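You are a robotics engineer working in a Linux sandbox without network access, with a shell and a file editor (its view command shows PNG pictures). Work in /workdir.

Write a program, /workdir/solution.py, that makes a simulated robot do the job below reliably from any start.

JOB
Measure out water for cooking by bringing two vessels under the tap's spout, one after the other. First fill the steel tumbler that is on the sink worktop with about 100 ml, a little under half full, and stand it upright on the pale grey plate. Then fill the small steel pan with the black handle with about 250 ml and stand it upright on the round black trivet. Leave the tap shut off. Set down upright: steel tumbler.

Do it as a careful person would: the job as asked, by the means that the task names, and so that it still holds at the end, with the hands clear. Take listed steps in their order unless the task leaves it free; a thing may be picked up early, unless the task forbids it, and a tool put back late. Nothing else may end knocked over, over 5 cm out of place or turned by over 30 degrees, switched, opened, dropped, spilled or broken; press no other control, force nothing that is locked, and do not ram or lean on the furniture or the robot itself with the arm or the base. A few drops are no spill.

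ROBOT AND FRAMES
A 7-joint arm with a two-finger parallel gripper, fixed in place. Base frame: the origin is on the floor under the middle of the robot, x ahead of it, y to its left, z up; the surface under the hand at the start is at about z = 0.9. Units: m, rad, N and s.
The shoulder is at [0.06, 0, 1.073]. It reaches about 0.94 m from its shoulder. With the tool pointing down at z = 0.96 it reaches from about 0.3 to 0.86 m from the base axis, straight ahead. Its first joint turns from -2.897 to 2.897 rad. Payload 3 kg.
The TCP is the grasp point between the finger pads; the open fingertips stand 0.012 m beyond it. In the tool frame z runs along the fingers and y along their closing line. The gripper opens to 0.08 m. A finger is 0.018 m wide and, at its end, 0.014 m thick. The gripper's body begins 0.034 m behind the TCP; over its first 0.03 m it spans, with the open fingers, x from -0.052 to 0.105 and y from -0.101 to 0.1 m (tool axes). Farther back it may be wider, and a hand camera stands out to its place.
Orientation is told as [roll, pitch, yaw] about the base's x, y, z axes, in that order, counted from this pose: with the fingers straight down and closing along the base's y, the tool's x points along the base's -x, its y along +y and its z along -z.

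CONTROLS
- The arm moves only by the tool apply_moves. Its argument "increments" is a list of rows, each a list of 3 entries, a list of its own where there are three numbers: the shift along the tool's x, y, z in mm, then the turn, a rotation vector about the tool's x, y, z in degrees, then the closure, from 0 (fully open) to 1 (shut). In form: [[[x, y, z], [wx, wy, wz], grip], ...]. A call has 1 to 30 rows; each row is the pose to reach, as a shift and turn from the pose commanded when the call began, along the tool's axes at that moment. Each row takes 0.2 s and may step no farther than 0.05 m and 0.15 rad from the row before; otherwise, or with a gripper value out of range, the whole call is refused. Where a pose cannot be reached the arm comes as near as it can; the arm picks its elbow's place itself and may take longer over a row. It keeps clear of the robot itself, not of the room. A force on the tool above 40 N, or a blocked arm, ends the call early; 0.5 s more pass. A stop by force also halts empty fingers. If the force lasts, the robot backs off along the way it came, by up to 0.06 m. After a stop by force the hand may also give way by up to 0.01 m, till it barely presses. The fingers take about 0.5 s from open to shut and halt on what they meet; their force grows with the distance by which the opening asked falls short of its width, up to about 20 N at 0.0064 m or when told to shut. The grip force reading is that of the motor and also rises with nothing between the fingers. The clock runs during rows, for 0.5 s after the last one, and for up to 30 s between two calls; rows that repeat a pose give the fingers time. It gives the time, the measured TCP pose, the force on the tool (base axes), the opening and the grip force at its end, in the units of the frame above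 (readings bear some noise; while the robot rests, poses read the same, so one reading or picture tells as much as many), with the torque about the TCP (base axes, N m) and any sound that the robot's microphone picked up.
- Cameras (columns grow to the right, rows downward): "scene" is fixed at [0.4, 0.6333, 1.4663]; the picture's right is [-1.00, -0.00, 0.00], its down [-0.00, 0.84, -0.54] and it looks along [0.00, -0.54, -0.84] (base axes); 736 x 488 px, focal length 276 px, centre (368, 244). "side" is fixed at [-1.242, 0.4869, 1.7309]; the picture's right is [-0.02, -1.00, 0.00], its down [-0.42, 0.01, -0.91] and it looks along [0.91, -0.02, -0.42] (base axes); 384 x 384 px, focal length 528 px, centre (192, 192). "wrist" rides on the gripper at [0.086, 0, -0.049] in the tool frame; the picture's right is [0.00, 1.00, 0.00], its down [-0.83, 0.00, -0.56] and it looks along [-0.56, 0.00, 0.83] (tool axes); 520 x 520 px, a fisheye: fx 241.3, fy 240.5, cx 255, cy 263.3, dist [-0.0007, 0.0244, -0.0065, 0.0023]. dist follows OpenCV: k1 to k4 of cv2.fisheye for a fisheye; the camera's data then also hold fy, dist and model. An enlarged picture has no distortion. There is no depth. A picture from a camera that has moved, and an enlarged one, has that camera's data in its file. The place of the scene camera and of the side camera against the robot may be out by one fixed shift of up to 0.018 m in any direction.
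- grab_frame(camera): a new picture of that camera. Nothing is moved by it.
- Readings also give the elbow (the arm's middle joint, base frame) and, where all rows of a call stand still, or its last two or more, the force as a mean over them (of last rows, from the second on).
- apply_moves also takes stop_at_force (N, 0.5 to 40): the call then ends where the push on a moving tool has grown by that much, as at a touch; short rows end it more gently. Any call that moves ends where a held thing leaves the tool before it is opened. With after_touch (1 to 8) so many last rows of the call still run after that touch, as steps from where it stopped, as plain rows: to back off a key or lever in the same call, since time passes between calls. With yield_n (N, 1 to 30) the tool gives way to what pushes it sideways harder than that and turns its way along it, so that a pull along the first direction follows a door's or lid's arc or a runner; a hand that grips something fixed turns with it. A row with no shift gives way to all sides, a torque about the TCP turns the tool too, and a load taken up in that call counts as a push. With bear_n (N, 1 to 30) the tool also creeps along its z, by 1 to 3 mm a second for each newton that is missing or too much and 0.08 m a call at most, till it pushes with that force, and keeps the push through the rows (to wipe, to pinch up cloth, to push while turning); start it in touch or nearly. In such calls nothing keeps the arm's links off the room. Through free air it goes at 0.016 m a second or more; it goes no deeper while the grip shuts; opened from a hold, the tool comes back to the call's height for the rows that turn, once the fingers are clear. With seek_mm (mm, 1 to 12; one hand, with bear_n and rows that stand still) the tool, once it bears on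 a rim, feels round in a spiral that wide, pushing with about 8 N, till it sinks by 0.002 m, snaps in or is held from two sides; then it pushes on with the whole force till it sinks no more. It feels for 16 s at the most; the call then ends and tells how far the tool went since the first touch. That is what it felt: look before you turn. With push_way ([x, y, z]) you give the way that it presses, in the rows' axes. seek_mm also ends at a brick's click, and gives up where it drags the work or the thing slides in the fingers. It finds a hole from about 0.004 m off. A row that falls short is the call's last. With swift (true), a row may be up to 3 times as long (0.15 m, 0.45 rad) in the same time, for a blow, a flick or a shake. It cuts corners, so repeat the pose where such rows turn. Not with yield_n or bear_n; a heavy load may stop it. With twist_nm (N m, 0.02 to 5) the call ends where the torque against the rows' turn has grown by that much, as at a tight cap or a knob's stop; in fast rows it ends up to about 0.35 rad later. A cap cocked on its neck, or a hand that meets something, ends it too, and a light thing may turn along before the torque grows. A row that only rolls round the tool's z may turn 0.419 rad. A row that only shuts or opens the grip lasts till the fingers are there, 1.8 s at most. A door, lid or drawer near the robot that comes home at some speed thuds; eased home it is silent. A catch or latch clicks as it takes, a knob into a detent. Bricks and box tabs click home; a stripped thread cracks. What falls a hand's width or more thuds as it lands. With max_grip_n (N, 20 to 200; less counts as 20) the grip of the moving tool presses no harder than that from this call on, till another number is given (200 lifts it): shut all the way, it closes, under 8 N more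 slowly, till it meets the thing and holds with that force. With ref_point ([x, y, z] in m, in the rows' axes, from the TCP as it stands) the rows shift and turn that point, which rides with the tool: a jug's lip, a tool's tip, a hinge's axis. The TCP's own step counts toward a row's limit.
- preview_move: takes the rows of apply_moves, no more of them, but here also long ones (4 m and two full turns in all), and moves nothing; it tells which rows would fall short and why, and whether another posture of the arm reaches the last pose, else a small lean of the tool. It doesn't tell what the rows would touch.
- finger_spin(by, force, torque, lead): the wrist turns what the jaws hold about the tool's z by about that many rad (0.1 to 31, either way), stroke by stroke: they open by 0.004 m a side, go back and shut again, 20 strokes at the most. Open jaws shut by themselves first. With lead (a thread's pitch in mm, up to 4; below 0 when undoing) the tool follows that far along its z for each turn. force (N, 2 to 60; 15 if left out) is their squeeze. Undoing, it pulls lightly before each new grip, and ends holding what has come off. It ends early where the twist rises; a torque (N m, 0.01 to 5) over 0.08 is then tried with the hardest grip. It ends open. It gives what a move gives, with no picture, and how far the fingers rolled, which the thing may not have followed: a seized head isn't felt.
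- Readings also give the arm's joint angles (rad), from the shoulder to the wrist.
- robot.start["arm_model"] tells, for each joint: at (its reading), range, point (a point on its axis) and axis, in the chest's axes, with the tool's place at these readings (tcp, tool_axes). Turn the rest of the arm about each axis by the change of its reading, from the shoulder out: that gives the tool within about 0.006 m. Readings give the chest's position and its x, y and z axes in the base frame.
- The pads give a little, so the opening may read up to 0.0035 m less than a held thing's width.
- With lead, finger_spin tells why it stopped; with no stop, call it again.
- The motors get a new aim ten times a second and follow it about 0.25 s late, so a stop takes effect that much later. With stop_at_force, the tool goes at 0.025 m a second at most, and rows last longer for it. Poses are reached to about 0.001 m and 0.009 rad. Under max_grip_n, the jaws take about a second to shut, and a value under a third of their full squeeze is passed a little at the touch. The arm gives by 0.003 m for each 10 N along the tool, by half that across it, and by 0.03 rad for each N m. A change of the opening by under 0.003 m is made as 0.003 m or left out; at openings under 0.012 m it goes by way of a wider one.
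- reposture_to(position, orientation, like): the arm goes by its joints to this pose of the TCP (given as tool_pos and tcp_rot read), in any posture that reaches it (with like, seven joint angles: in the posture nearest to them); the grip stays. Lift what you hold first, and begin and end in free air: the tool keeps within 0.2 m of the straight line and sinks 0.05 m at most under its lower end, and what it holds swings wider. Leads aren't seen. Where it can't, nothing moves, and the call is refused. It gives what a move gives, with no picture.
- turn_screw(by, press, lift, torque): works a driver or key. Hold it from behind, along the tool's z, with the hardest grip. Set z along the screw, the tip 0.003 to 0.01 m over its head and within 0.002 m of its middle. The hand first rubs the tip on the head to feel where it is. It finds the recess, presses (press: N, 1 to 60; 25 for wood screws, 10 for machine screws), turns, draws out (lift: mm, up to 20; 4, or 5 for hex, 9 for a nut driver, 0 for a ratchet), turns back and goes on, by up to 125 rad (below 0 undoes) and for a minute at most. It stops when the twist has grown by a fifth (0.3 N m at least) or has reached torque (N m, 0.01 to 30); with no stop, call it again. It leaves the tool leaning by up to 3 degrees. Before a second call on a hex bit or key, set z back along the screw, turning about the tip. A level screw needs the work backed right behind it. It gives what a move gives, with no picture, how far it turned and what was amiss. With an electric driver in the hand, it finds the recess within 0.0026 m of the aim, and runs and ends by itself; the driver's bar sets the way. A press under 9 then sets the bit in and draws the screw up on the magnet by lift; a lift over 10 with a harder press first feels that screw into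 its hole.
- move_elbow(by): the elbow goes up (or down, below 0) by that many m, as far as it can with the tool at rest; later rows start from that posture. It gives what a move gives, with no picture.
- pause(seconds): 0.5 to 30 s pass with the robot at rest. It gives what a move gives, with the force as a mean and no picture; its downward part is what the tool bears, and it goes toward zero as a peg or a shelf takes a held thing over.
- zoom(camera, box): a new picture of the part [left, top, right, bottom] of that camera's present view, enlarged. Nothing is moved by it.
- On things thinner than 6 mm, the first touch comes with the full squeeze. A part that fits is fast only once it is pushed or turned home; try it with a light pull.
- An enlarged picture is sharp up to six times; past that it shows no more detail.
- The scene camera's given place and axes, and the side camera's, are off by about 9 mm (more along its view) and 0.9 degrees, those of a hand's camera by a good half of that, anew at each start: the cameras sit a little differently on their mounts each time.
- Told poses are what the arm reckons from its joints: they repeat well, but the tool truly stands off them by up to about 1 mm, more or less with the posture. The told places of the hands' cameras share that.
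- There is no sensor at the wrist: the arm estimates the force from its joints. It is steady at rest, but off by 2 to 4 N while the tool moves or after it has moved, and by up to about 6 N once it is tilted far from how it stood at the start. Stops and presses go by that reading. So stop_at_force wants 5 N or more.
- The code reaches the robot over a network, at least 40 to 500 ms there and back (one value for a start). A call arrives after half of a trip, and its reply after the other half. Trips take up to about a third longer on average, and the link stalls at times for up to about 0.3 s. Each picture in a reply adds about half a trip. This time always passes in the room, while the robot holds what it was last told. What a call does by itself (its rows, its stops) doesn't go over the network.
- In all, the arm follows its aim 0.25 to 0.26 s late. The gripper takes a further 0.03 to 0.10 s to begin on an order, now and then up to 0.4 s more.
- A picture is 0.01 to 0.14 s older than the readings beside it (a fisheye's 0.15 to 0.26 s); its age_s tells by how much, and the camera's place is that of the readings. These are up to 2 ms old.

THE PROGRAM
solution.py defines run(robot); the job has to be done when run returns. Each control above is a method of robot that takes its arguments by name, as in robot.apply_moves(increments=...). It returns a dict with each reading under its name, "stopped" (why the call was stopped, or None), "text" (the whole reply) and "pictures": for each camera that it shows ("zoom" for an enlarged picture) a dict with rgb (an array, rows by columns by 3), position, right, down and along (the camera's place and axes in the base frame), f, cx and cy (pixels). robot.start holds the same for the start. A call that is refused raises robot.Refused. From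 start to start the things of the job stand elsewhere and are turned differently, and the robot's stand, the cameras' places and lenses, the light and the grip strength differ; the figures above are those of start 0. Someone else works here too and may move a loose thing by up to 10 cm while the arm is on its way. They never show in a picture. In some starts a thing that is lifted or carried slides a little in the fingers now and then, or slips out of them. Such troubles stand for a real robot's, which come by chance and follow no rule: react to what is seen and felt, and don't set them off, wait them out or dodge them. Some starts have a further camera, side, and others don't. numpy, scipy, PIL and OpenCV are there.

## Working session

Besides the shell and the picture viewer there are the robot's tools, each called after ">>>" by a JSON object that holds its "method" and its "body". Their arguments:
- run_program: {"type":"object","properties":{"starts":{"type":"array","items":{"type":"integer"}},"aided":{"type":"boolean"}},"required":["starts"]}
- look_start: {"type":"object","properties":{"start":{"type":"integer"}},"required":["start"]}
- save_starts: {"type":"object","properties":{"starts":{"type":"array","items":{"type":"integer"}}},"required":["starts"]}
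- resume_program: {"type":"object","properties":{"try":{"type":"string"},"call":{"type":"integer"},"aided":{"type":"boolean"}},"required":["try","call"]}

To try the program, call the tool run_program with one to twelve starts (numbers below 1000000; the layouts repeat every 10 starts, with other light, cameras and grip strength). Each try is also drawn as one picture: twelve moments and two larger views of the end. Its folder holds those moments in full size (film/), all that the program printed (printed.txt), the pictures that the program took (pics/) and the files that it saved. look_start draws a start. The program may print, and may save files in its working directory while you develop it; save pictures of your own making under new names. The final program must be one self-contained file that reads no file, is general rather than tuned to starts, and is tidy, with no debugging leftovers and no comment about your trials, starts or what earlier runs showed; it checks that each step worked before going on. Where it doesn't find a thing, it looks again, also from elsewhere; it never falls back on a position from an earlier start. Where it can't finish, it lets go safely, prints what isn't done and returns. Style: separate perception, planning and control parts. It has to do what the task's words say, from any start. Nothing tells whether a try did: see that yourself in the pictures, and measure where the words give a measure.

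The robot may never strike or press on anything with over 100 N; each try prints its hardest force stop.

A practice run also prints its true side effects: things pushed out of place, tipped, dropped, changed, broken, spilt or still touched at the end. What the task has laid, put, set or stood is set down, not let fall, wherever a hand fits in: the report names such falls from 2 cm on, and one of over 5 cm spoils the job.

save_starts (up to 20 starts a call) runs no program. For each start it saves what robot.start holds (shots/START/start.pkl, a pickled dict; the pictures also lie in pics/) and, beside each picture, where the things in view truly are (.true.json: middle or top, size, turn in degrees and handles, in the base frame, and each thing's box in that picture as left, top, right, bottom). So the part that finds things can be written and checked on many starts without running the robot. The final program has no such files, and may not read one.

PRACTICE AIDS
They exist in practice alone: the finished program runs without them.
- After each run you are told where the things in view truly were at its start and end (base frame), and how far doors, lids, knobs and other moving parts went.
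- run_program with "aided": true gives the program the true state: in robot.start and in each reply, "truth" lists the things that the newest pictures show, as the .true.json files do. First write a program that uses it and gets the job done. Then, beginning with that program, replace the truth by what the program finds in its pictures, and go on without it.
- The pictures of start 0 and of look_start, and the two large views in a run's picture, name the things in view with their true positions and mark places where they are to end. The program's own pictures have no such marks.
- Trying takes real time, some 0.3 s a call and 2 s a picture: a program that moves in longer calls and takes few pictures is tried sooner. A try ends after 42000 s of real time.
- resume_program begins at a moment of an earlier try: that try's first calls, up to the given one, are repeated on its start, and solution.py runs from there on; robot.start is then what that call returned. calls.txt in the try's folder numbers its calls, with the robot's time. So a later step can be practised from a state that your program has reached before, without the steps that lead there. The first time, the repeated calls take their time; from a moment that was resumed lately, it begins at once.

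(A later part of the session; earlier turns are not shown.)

View /workdir/v/held.png

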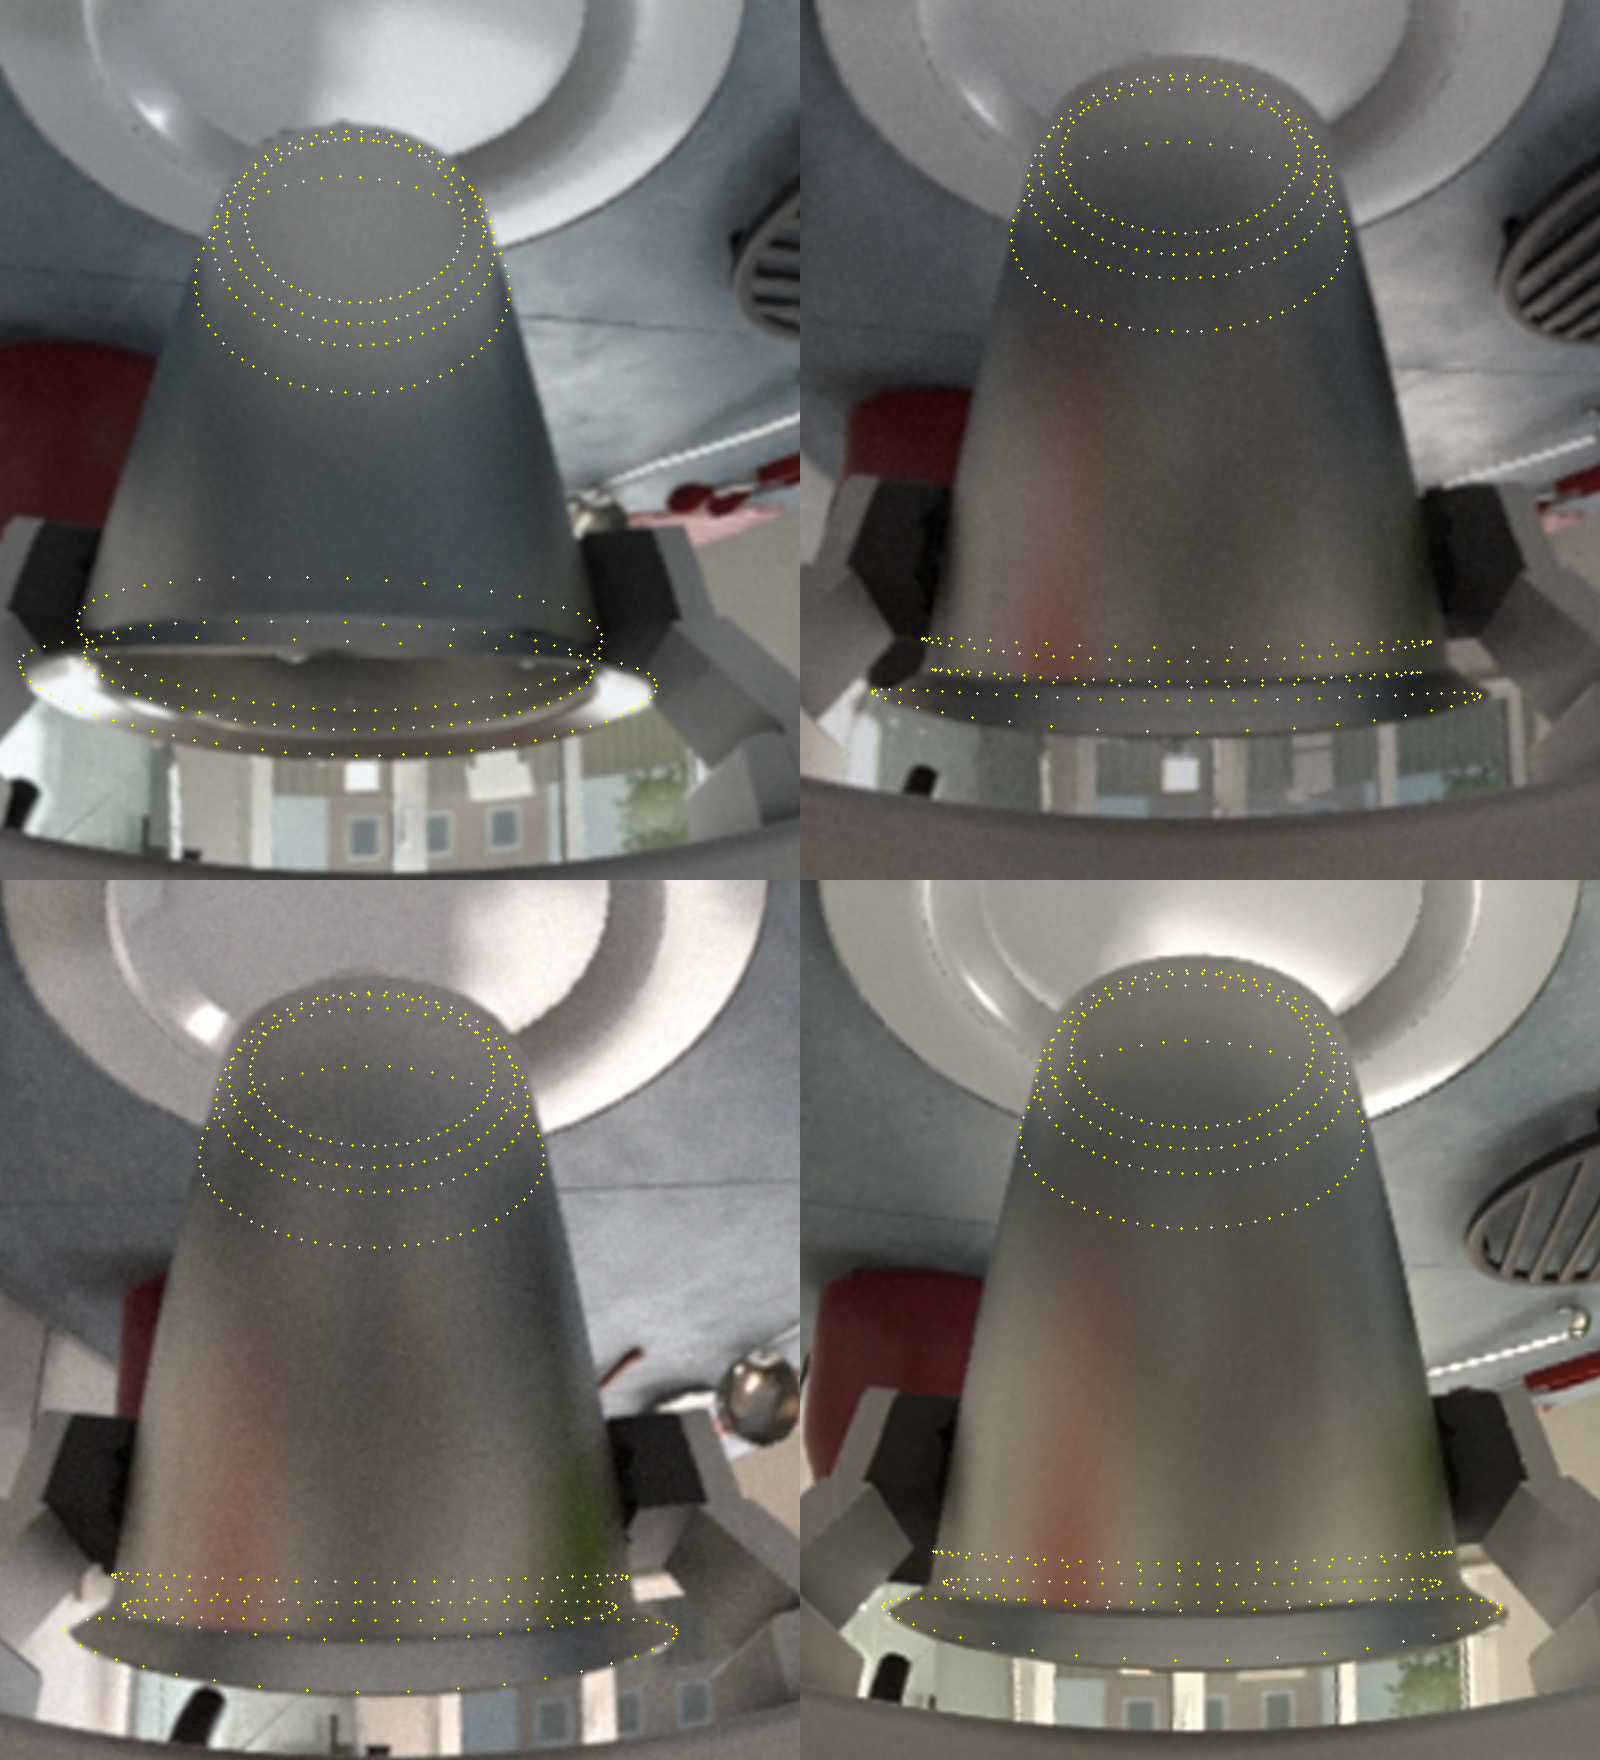

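```bash
cd /workdir; ls; wc -l src/*; cat src/a_head.py src/b_shapes.py
```

```text
__pycache__
dev
pics
runs
shots
solution.py
src
start0
v
     81 src/a_head.py
    102 src/b_shapes.py
    334 src/c_see.py
    289 src/d_plan.py
     95 src/e_control.py
    339 src/f_job.py
      0 src/old
     52 src/spy.py
    189 src/stub.py
     30 src/x_level.py
   1511 total
"""Measure water from the tap into a tumbler and a pan.

The tap is opened to a thin stream. Each vessel is held under it, weighed by
the arm while it fills, and stood on its place. Then the tap is shut.

Parts: geometry, the things' shapes, perception, planning, control, the job.
A pose is [x, y, z, yaw, lean]: the hand is turned by yaw about the vertical,
and its fingers lean from straight down toward that heading.
"""
import time
from dataclasses import dataclass, replace

import cv2
import numpy as np
from scipy.spatial.transform import Rotation


class Trouble(Exception):
    """A step of the job cannot be done."""


class Dropped(Trouble):
    """The vessel has left the fingers."""


# ---------------------------------------------------------------- geometry

rad = np.radians
UP = np.array([0.0, 0.0, 1.0])
TOOL_DOWN = np.diag([-1.0, 1.0, -1.0])


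def turn(axis, angle):
    """Rotation matrices about a unit axis, for one angle or many."""
    x, y, z = axis
    k = np.array([[0, -z, y], [z, 0, -x], [-y, x, 0]], float)
    angle = np.asarray(angle, float)[..., None, None]
    return np.eye(3) + np.sin(angle) * k + (1 - np.cos(angle)) * (k @ k)


def wrap(angle):
    return (angle + np.pi) % (2 * np.pi) - np.pi


def level(heading):
    """The level unit vector of a heading."""
    heading = np.asarray(heading, float)
    return np.stack([np.cos(heading), np.sin(heading), 0 * heading], -1)


def length(vectors):
    return np.linalg.norm(vectors, axis=-1)


def shifted(poses, by):
    return poses + np.r_[by, 0, 0]


def tool_axes(poses):
    poses = np.asarray(poses, float)
    return turn(UP, poses[..., 3]) @ turn((0, -1, 0), poses[..., 4]) @ TOOL_DOWN


class Frame:
    """A level frame: an origin and a heading."""

    def __init__(self, origin, heading=0.0):
        self.origin = np.array(origin, float)
        self.heading = heading
        self.axes = turn(UP, heading)

    def out(self, points):
        return np.asarray(points, float) @ self.axes.T + self.origin

    def into(self, points):
        return (np.asarray(points, float) - self.origin) @ self.axes

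    def pose(self, point, yaw, lean):
        """The pose at a point of this frame, with its angles in degrees."""
        return np.r_[self.out(point), self.heading + rad(yaw), rad(lean)]



# ------------------------------------------------------- the things' shapes

# Cues are mixes of the logarithms of red, green and blue. The worktop is
# bluer than all that stands on it.
BLUE, LIGHT = np.array([-1.0, 0.0, 1.0]), np.full(3, 1 / 3)


@dataclass
class Edge:
    """A line of points. Seen from above, its cue is greater on its right
    side; without a cue any contrast counts."""
    points: np.ndarray
    cue: np.ndarray = None


def ring(radius, height, cue, degrees=(0, 360)):
    return Edge(radius * level(rad(np.arange(*degrees, 5))) + height * UP, cue)


def lines(corners, cue):
    """Straight edges from corner to corner, without the corners."""
    corners = np.array(corners, float)
    return [Edge(np.linspace(a, b, int(length(b - a) / 0.01))[2:-2], cue)
            for a, b in zip(corners, corners[1:])]


# The sink's frame has its origin on the floor under the tap's column, x
# toward the back wall and y to the left.
TOP, BASIN_FLOOR = 0.9, 0.72
BACK_WALL, FRONT_EDGE, SIDE_WALL = 0.0697, -0.55, -0.307
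FLANGE = [(-0.46, 0.249), (-0.46, -0.253), (0.0526, -0.253), (0.0526, 0.249), (-0.46, 0.249)]
WORKTOP = [(FRONT_EDGE, 0.7), (FRONT_EDGE, SIDE_WALL), (BACK_WALL, SIDE_WALL), (BACK_WALL, 0.7)]
SINK_OUTLINE = (lines([(u, v, TOP + 0.0006) for u, v in FLANGE], BLUE)
                + lines([(u, v, TOP) for u, v in WORKTOP], -BLUE))
BASIN = (-0.422, -0.205), (-0.06, 0.205)
OUTLET = np.array([-0.19, 0.0, 1.11])
SPOUT = [(0, 0, TOP)] + [(0.095 * (np.cos(a) - 1), 0, 1.162 + 0.095 * np.sin(a))
                         for a in np.linspace(0, np.pi, 7)] + [(-0.19, 0, 1.118)]
LEVER_HUB = np.array([0.0, -0.065, 0.952])
LEVER_ARM = 0.086                # from the hub to where the lever is held
LEVER_PLAY = rad(1.0)            # no water comes up to this angle
TAP_FLOW = 93.0                  # ml/s for each rad past it, to within about a tenth
WEIGHT_OF_ML = 0.00981
LEDGE = (0.0, 0.15, 0.895), (0.0, 0.7, 0.895)     # where small things lie by the wall
TOWEL_RAIL = (0.0, 0.33, 1.44), (0.0, 0.69, 1.44)
ROBOT_POLE = (-0.169, 0.179, 0.7), (-0.169, 0.179, 1.55), (0.0, 0.2, 1.55)


@dataclass
class Thing:
    """A round, upright thing. Its frame has its origin in the middle of its
    foot and heads away from its handle, if it has one."""
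    name: str
    radius: float
    height: float
    rings: tuple = ()
    wall: tuple = ()             # (radius, height) up its side
    handle: tuple = ()           # (reach, height, half width) along the handle
    floor: float = 0.0           # height at which other things stand on it
    red: tuple = ()              # (radius, height) of its red parts
    frame: Frame = None

    @property
    def place(self):
        return self.frame.origin

    @property
    def outline(self):
        """Its rings, then the two sides of its handle."""
        if not self.handle:
            return self.rings
        reaches, heights, widths = np.array(self.handle).T
        x = np.linspace(0.105, 0.19, 24)
        left = np.c_[-x, np.interp(x, reaches, widths), np.interp(x, reaches, heights)]
        return *self.rings, Edge(left, BLUE + LIGHT), Edge(left[::-1] * [1, -1, 1], BLUE + LIGHT)

    @property
    def discs(self):
        """The middles and radii of level discs that fill it."""
        discs = [(0, 0, z, self.radius) for z in np.linspace(0.1, 1, 7) * self.height]
        if self.handle:
            reaches, heights, widths = np.array(self.handle).T
            discs += [(-x, 0, np.interp(x, reaches, heights), np.interp(x, reaches, widths) + 0.003)
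                      for x in np.arange(self.radius, reaches[-1], 0.008)]
        discs = np.array(discs)
        return self.frame.out(discs[:, :3]), discs[:, 3]

    def at(self, origin, heading=0.0):
        return replace(self, frame=Frame(origin, heading))


TUMBLER = Thing("steel tumbler", 0.039, 0.094,
                rings=(ring(0.0324, 0.0888, LIGHT), ring(0.0397, 0.0926, None)),
                wall=((0.0294, 0.03), (0.034, 0.085)))
PAN = Thing("pan", 0.072, 0.072, rings=(ring(0.0695, 0.0718, BLUE - LIGHT / 2, (115, 425)),),
            handle=((0.105, 0.0623, 0.0113), (0.165, 0.0782, 0.0155), (0.2, 0.0875, 0.0155)))
PLATE = Thing("plate", 0.098, 0.022, rings=(ring(0.0981, 0.019, BLUE - LIGHT / 2),), floor=0.005)
TRIVET = Thing("trivet", 0.09, 0.018, rings=(ring(0.0908, 0.0141, BLUE + LIGHT / 2),), floor=0.018)
MIXER = Thing("mixer", 0.11, 0.39, red=((0.06, 0.03), (0.06, 0.07), (0.05, 0.11)))
BOTTLE = Thing("bottle", 0.04, 0.225, red=((0.015, 0.01), (0.015, 0.14), (0.008, 0.185)))wc: src/old: Is a directory
```

```bash
cd /workdir; cat src/c_see.py
```

```text
# -------------------------------------------------------------- perception

class View:
    """A picture of the hand's camera. The mount is the error of that camera's
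    seat: a shift and a rotation vector in the tool's axes."""

    def __init__(self, picture, tool, mount):
        self.lens, self.tool, self.mount = picture, tool, mount
        self.position = np.array(picture["position"], float)
        self.axes = np.array([picture[k] for k in ("right", "down", "along")], float).T
        self.shade = cv2.GaussianBlur(np.log(picture["rgb"] + np.float32(12)), (0, 0), 0.7)

    def project(self, points, mount=None):
        """Pixels of points, and which of them the picture shows."""
        lens, mount = self.lens, self.mount if mount is None else mount
        rays = points - self.position - self.tool @ mount[:3]
        axes = Rotation.from_rotvec(self.tool @ mount[3:]).as_matrix() @ self.axes
        x, y, z = np.moveaxis(rays @ axes, -1, 0)
        off = np.hypot(x, y) + 1e-9
        angle = np.arctan2(off, z)
        if lens.get("model") == "fisheye":
            bent = angle * np.polyval([*lens["dist"][::-1], 1], angle ** 2)
        else:
            bent = np.tan(np.minimum(angle, 1.4))
        pixels = np.stack([lens["cx"] + lens["f"] * bent * x / off,
                           lens["cy"] + lens.get("fy", lens["f"]) * bent * y / off], -1)
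        inside = ((pixels > 2) & (pixels < np.array(self.shade.shape[1::-1]) - 3)).all(-1)
        past_hand = rays @ self.tool[:, 2] > -0.3 * (rays @ self.tool[:, 0])
        return pixels, inside & past_hand & (angle < 1.08)

    def sample(self, pixels):
        """The colours at a two-dimensional array of pixels."""
        return cv2.remap(self.shade, pixels.astype(np.float32), None, cv2.INTER_LINEAR,
                         borderMode=cv2.BORDER_REPLICATE)

    def hidden(self, points, things):
        """Which points lie behind one of the things."""
        rays, hidden = points - self.position, np.zeros(len(points), bool)
        for middles, radii in (thing.discs for thing in things):
            middles = (middles - self.position)[:, None]
            share = middles[..., 2] / (rays[:, 2] - 1e-9)
            misses = length(share[..., None] * rays - middles)
            hidden |= ((share > 0) & (share < 1) & (misses < radii[:, None])).any(0)
        return hidden

    def across(self, points, steps):
        """The colours at pixel steps across a line, the normals of its
        picture, and which points are shown."""
        pixels, shown = self.project(points)
        along = np.gradient(pixels, axis=0)
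        along /= length(along)[:, None] + 1e-9
        normals = along[:, ::-1] * [-1, 1]
        comb = pixels[:, None] + steps[:, None] * normals[:, None]
        return (sum(self.sample(comb + side * along[:, None]) for side in (-1, 0, 1)) / 3,
                normals, shown)

    def trace(self, points, cue, reach):
        """For each point of an edge: how many pixels off the picture's edge
        lies, up to the reach, along which normal, how surely, and whether the
        point is shown at all."""
        steps = np.arange(-reach - 1, reach + 1.01, 0.25)
        colours, normals, shown = self.across(points, steps)
        rise, steps = colours[:, 8:] - colours[:, :-8], steps[4:-4]
        rise = length(rise) / 3 ** 0.5 if cue is None else rise @ cue
        rise[:, 1:-1] *= (rise[:, 1:-1] >= rise[:, 2:]) & (rise[:, 1:-1] >= rise[:, :-2])
        rise[:, [0, -1]] = 0
        best = (rise * (1 - 0.4 * (steps / reach) ** 2)).argmax(1)
        sure = np.clip((rise[np.arange(len(best)), best] - 0.03) / 0.08, 0, 1)
        return steps[best], normals, sure * shown, shown


class Grid:
    """Cells on level planes, for seeing the pictures as if from above."""

    def __init__(self, frame, low, high, step):
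        self.step = step
        u, v = (np.arange(a, b, step) for a, b in zip(low, high))
        self.cells = frame.out(np.stack(np.meshgrid(u, v, 0.0, indexing="ij"), -1)[:, :, 0])

    def mean(self, views, height, measure):
        """Each cell's measure of the colours, over the views that show it."""
        total, count = 0, 0
        for view in views:
            pixels, shown = view.project(self.cells + height * UP)
            total = total + shown * measure(view.sample(pixels))
            count = count + shown
        return total / np.maximum(count, min(len(views), 2))

    def slopes(self, views, height, cue):
        """The way that the cue grows, near 1 in length at a clear edge."""
        def slope(colours):
            rise = np.array(np.gradient(cv2.GaussianBlur(colours @ cue, (0, 0), 1.0)))
            return rise / (np.hypot(*rise) + 0.02)
        return self.mean(views, height, slope)

    def match(self, slopes, edges):
        """How well edges fit the slopes, with their origin at each cell."""
        points = np.concatenate(edges)[:, :2]
        along = np.concatenate([np.gradient(edge, axis=0) for edge in edges])[:, :2]
        normals = along[:, ::-1] * [1, -1] / length(along)[:, None]
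        cells = np.round(points / self.step).astype(int)
        half = np.abs(cells).max()
        stamp = np.zeros((2 * half + 1, 2 * half + 1, 2), np.float32)
        np.add.at(stamp, tuple((cells + half).T), normals / len(cells))
        return sum(cv2.filter2D(np.float32(slopes[k]), -1, stamp[..., k],
                                borderType=cv2.BORDER_CONSTANT) for k in (0, 1))

    def peaks(self, fit, count):
        """The cells that fit best, some way apart."""
        fit, found = fit.copy(), []
        for _ in range(count):
            found.append(self.cells.reshape(-1, 3)[fit.argmax()])
            fit[length(self.cells - found[-1]) < 0.025] = -np.inf
        return found


def grid_round(place, half):
    return Grid(Frame(place), (-half, -half), (half, half), 0.003)


def traces(frame, edges, views, reach, others):
    """Trace a frame's edges in the views, within a reach in metres."""
    for view in views:
        for edge in edges:
            points = frame.out(edge.points)
            scale = view.lens["f"] / length(points - view.position).mean()
            pixels = max(round(reach * scale), 2)
            offsets, normals, sure, shown = view.trace(points, edge.cue, pixels)
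            shown &= ~view.hidden(points, others)
            weights = sure * shown / (1 + (1.5 * offsets / pixels) ** 4)
            yield view, edge, offsets, normals, weights, shown


def agreement(frame, edges, views, reach=0.001, others=()):
    """The share of the shown edges that the pictures bear out, and the share
    of the edges that is shown."""
    found, shown = np.hstack([trace[-2:] for trace in traces(frame, edges, views, reach, others)])
    return found.sum() / max(shown.sum(), 1), shown.mean()


def align(frame, edges, views, reaches, others=(), mount=None):
    """Shift and turn a frame till its edges lie on those of the pictures.
    A mount, if given, is corrected along with it."""
    def pixels(view, edge, x):
        placed = Frame((x[0], x[1], frame.origin[2]), x[2]).out(edge.points)
        return view.project(placed, None if mount is None else x[3:])[0]

    x = np.r_[frame.origin[:2], frame.heading, [] if mount is None else mount]
    guess = np.r_[x[:3], 0 * x[3:]]
    spread = np.array([0.01, 0.01, 0.1] + [0.005] * 3 + [0.008] * 3)[:len(x)]
    for reach in reaches:
        rows, misses = [np.diag(1 / spread)], [(guess - x) / spread]
        for view, edge, offsets, normals, weights, _ in traces(frame, edges, views, reach, others):
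            moved = np.array([pixels(view, edge, x + step) for step in 1e-5 * np.eye(len(x))])
            rows.append((((moved - pixels(view, edge, x)) * normals).sum(2) * weights).T / 1e-5)
            misses.append(offsets * weights)
        x += np.linalg.lstsq(np.concatenate(rows), np.concatenate(misses), rcond=None)[0]
        frame = Frame((x[0], x[1], frame.origin[2]), x[2])
        if mount is not None:
            mount[:] = x[3:]
    return frame


def spot_sink(views):
    """The sink's frame, or None, from pictures taken anywhere near it."""
    grid = Grid(Frame((0, 0, 0)), (-0.6, -1.2), (1.5, 1.2), 0.008)
    slopes = [cv2.GaussianBlur(part, (0, 0), 1.0) for part in grid.slopes(views, TOP, BLUE)]
    edges = [edge.points[::int(edge.cue @ BLUE / 2)] for edge in SINK_OUTLINE]
    tries = []
    for heading in rad(np.arange(-120, 121, 2.0)):
        fit = grid.match(slopes, [Frame((0, 0, 0), heading).out(edge) for edge in edges])
        fit[grid.cells @ level(heading) < -FRONT_EDGE] = 0
        tries.append((fit.max(), Frame(grid.peaks(fit, 1)[0], heading)))
    sink = align(max(tries, key=lambda t: t[0])[1], SINK_OUTLINE, views, (0.02, 0.02, 0.015))
    score, shown = agreement(sink, SINK_OUTLINE, views, 0.015)
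    print('   spot_sink %.2f %.2f %.2f' % (max(t[0] for t in tries), score, shown))  # DEV
    return sink if score > 0.3 and shown > 0.4 else None


def measure_sink(sink, views, mount):
    """The sink's frame, or None, from pictures all round. Corrects the mount."""
    reaches = 0.03, 0.03, 0.02, 0.012, 0.008, 0.005, 0.003, 0.003
    sink = align(sink, SINK_OUTLINE, views, reaches, mount=mount)
    print('   measure_sink %.2f' % agreement(sink, SINK_OUTLINE, views)[0], np.round(mount * 1000, 1))  # DEV
    return sink if agreement(sink, SINK_OUTLINE, views)[0] > 0.4 else None


def confirm(thing, views, others):
    """The thing as the pictures show it close to where it is thought to be,
    and how well they bear it out (None if they show too little of it)."""
    if agreement(thing.frame, thing.outline, views, others=others)[1] < 0.3:
        return thing, None
    frame = align(thing.frame, thing.outline, views, (0.008, 0.006, 0.003, 0.002), others)
    return replace(thing, frame=frame), agreement(frame, thing.outline, views, others=others)[0]


def search(shape, views, grid, others):
    """The best place for a thing that stands on the grid, and its score."""
    fit = sum(grid.match(grid.slopes(views, edge.points[0, 2], edge.cue), [edge.points])
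              for edge in shape.rings if edge.cue is not None)
    found = []
    for place in grid.peaks(fit, 4):
        thing = shape.at(place)
        if shape.handle:
            sides = shape.outline[len(shape.rings):]
            thing = max((shape.at(place, heading) for heading in rad(np.arange(0, 360, 4))),
                        key=lambda t: np.prod(agreement(t.frame, sides, views, 0.008)))
        found.append(confirm(thing, views, others))
    return max(((thing, score or 0.0) for thing, score in found), key=lambda pair: pair[1])


def flanks_shown(thing, view):
    """Whether a view from the side shows both flanks where they should be."""
    camera = thing.frame.into(view.position)
    radii, heights = np.linspace(*thing.wall, 40).T
    toward, spread = np.arctan2(camera[1], camera[0]), np.arccos(radii / length(camera[:2]))
    steps = np.arange(-30.0, 31.0)
    for side in (-1, 1):
        flank = radii[:, None] * level(toward + side * spread) + heights[:, None] * UP
        colours = view.across(thing.frame.out(flank), steps)[0]
        contrast = np.percentile(length(colours[:, 2:] - colours[:, :-2]), 30, axis=0)
        print('   flank', steps[1:-1][contrast.argmax()], round(contrast.max() / np.median(contrast), 1))  # DEV
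        if abs(steps[1:-1][contrast.argmax()]) > 10 or contrast.max() < 2 * np.median(contrast):
            return False
    return True


def search_red(shape, views, grid, others):
    """The best place for a thing that is known by its red parts, and its score."""
    def red(colours):
        return np.float32(colours[..., 0] - colours[..., 1:].max(-1) > 0.4)
    fit = sum(cv2.blur(np.float32(grid.mean(views, height, red)),
                       (2 * round(radius / grid.step) + 1,) * 2)
              for radius, height in shape.red) / len(shape.red)
    for other in others:
        fit[length(grid.cells - other.place) < other.radius + shape.radius] = 0
    print('   red', shape.name, fit.max())  # DEV
    return shape.at(grid.peaks(fit, 1)[0]), fit.max()


def stream_shown(view, sink):
    """Whether a thin, pale thread hangs from the outlet in an enlarged view."""
    fall = sink.out(np.linspace(OUTLET - 0.06 * UP, OUTLET - 0.19 * UP, 260))
    colours, _, shown = view.across(fall, np.arange(-40.0, 41.0))
    thin = cv2.morphologyEx(np.float32(colours @ LIGHT), cv2.MORPH_TOPHAT, np.ones((1, 17)))
    thread = cv2.morphologyEx(thin, cv2.MORPH_OPEN, np.ones((15, 1)))
    print('   stream', (shown & (thread[:, 15:-15].max(1) > 0.08)).mean())  # DEV
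    return (shown & (thread[:, 15:-15].max(1) > 0.08)).mean() > 0.12


class Scene:
    """What is known of the sink and of the things that stand by it."""

    SURE = 0.58

    def __init__(self):
        self.sink, self.things, self.mount = None, {}, np.zeros(6)

    def others(self, name):
        return [thing for thing in self.things.values() if thing.name != name and thing.rings]

    def locate(self, shape, views):
        """Search for a thing wherever it may stand. Tells whether it is found."""
        worktop = Grid(Frame(self.sink.origin + TOP * UP, self.sink.heading),
                       (-0.65, 0.1), (0.15, 1.05), 0.003)
        others = self.others(shape.name)
        if shape.red:
            found = [search_red(shape, views, worktop, self.things.values())]
        else:
            found = [search(shape, views, worktop, others)]
        for support in others:
            if support.floor and not shape.floor:
                around = grid_round(support.place + support.floor * UP, 0.18)
                thing, score = search(shape, views, around, others)
                if length(thing.place - support.place) < support.radius:
                    found.append((thing, score))
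        print('   locate', shape.name, [(np.round(t.place, 3).tolist(), round(float(s), 2)) for t, s in found])  # DEV
        return self.accept(*max(found, key=lambda pair: pair[1]))

    def accept(self, thing, score):
        if score > self.SURE:
            self.things[thing.name] = thing
        return bool(score > self.SURE)

    def follow(self, name, view, held=()):
        """Renew a thing's place from a picture, also if it has been shifted.
        Tells whether it was seen (None if its place is out of sight)."""
        thing, others = self.things[name], self.others(name) + list(held)
        seen, score = confirm(thing, [view], others)
        print('   follow', name, np.round(seen.place, 4), '%.1f' % np.degrees(seen.frame.heading), score and round(score, 2))  # DEV
        if score is None:
            return None
        if score < self.SURE:
            around = grid_round(thing.place, 0.11 + thing.radius)
            seen, score = search(thing, [view], around, others)
            print('   searched', name, np.round(seen.place, 4), '%.1f' % np.degrees(seen.frame.heading), round(score, 2))  # DEV
        return self.accept(seen, score)

    def follow_all(self, view, held, but):
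        """Renew the places of the things that a picture shows well from above."""
        for thing in self.others(but):
            camera = view.position - thing.place - thing.height * UP
            if camera[2] > 0.55 * length(camera[:2]):
                self.follow(thing.name, view, held)

    def stands_on(self, vessel, support):
        return length((self.things[vessel].place - self.things[support].place)[:2]) < 0.025


def weighed_flow(weighings):
    """Millilitres a second, and their likely error, from runs of (time, force)
    readings. The force reading jumps now and then; each stretch between two
    jumps has its own zero."""
    runs = [np.array(run) for run in weighings if len(run) > 1]
    if not runs:
        return 0.0, np.inf
    steps = [np.diff(run[:, 1:], axis=0) for run in runs]
    usual = np.median(np.concatenate(steps), axis=0) * UP
    wobbles = [length(step - usual) for step in steps]
    noise = max(np.median(np.concatenate(wobbles)) / 2.2, 0.05)
    rise, span = 0.0, 1e-9
    for run, wobble in zip(runs, wobbles):
        for stretch in np.split(run, np.flatnonzero(wobble > 5.8 * noise) + 1):
            times = stretch[:, 0] - stretch[:, 0].mean()
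            rise, span = rise - times @ stretch[:, 3], span + times @ times
    return rise / span / WEIGHT_OF_ML, noise / span ** 0.5 / WEIGHT_OF_ML


def likely_flow(lever, weighed, error):
    """The flow by the lever's angle and by weight, each as far as it is sure."""
    expected = TAP_FLOW * (lever - LEVER_PLAY)
    return expected + (weighed - expected) / (1 + (error / (0.08 * expected)) ** 2)
```

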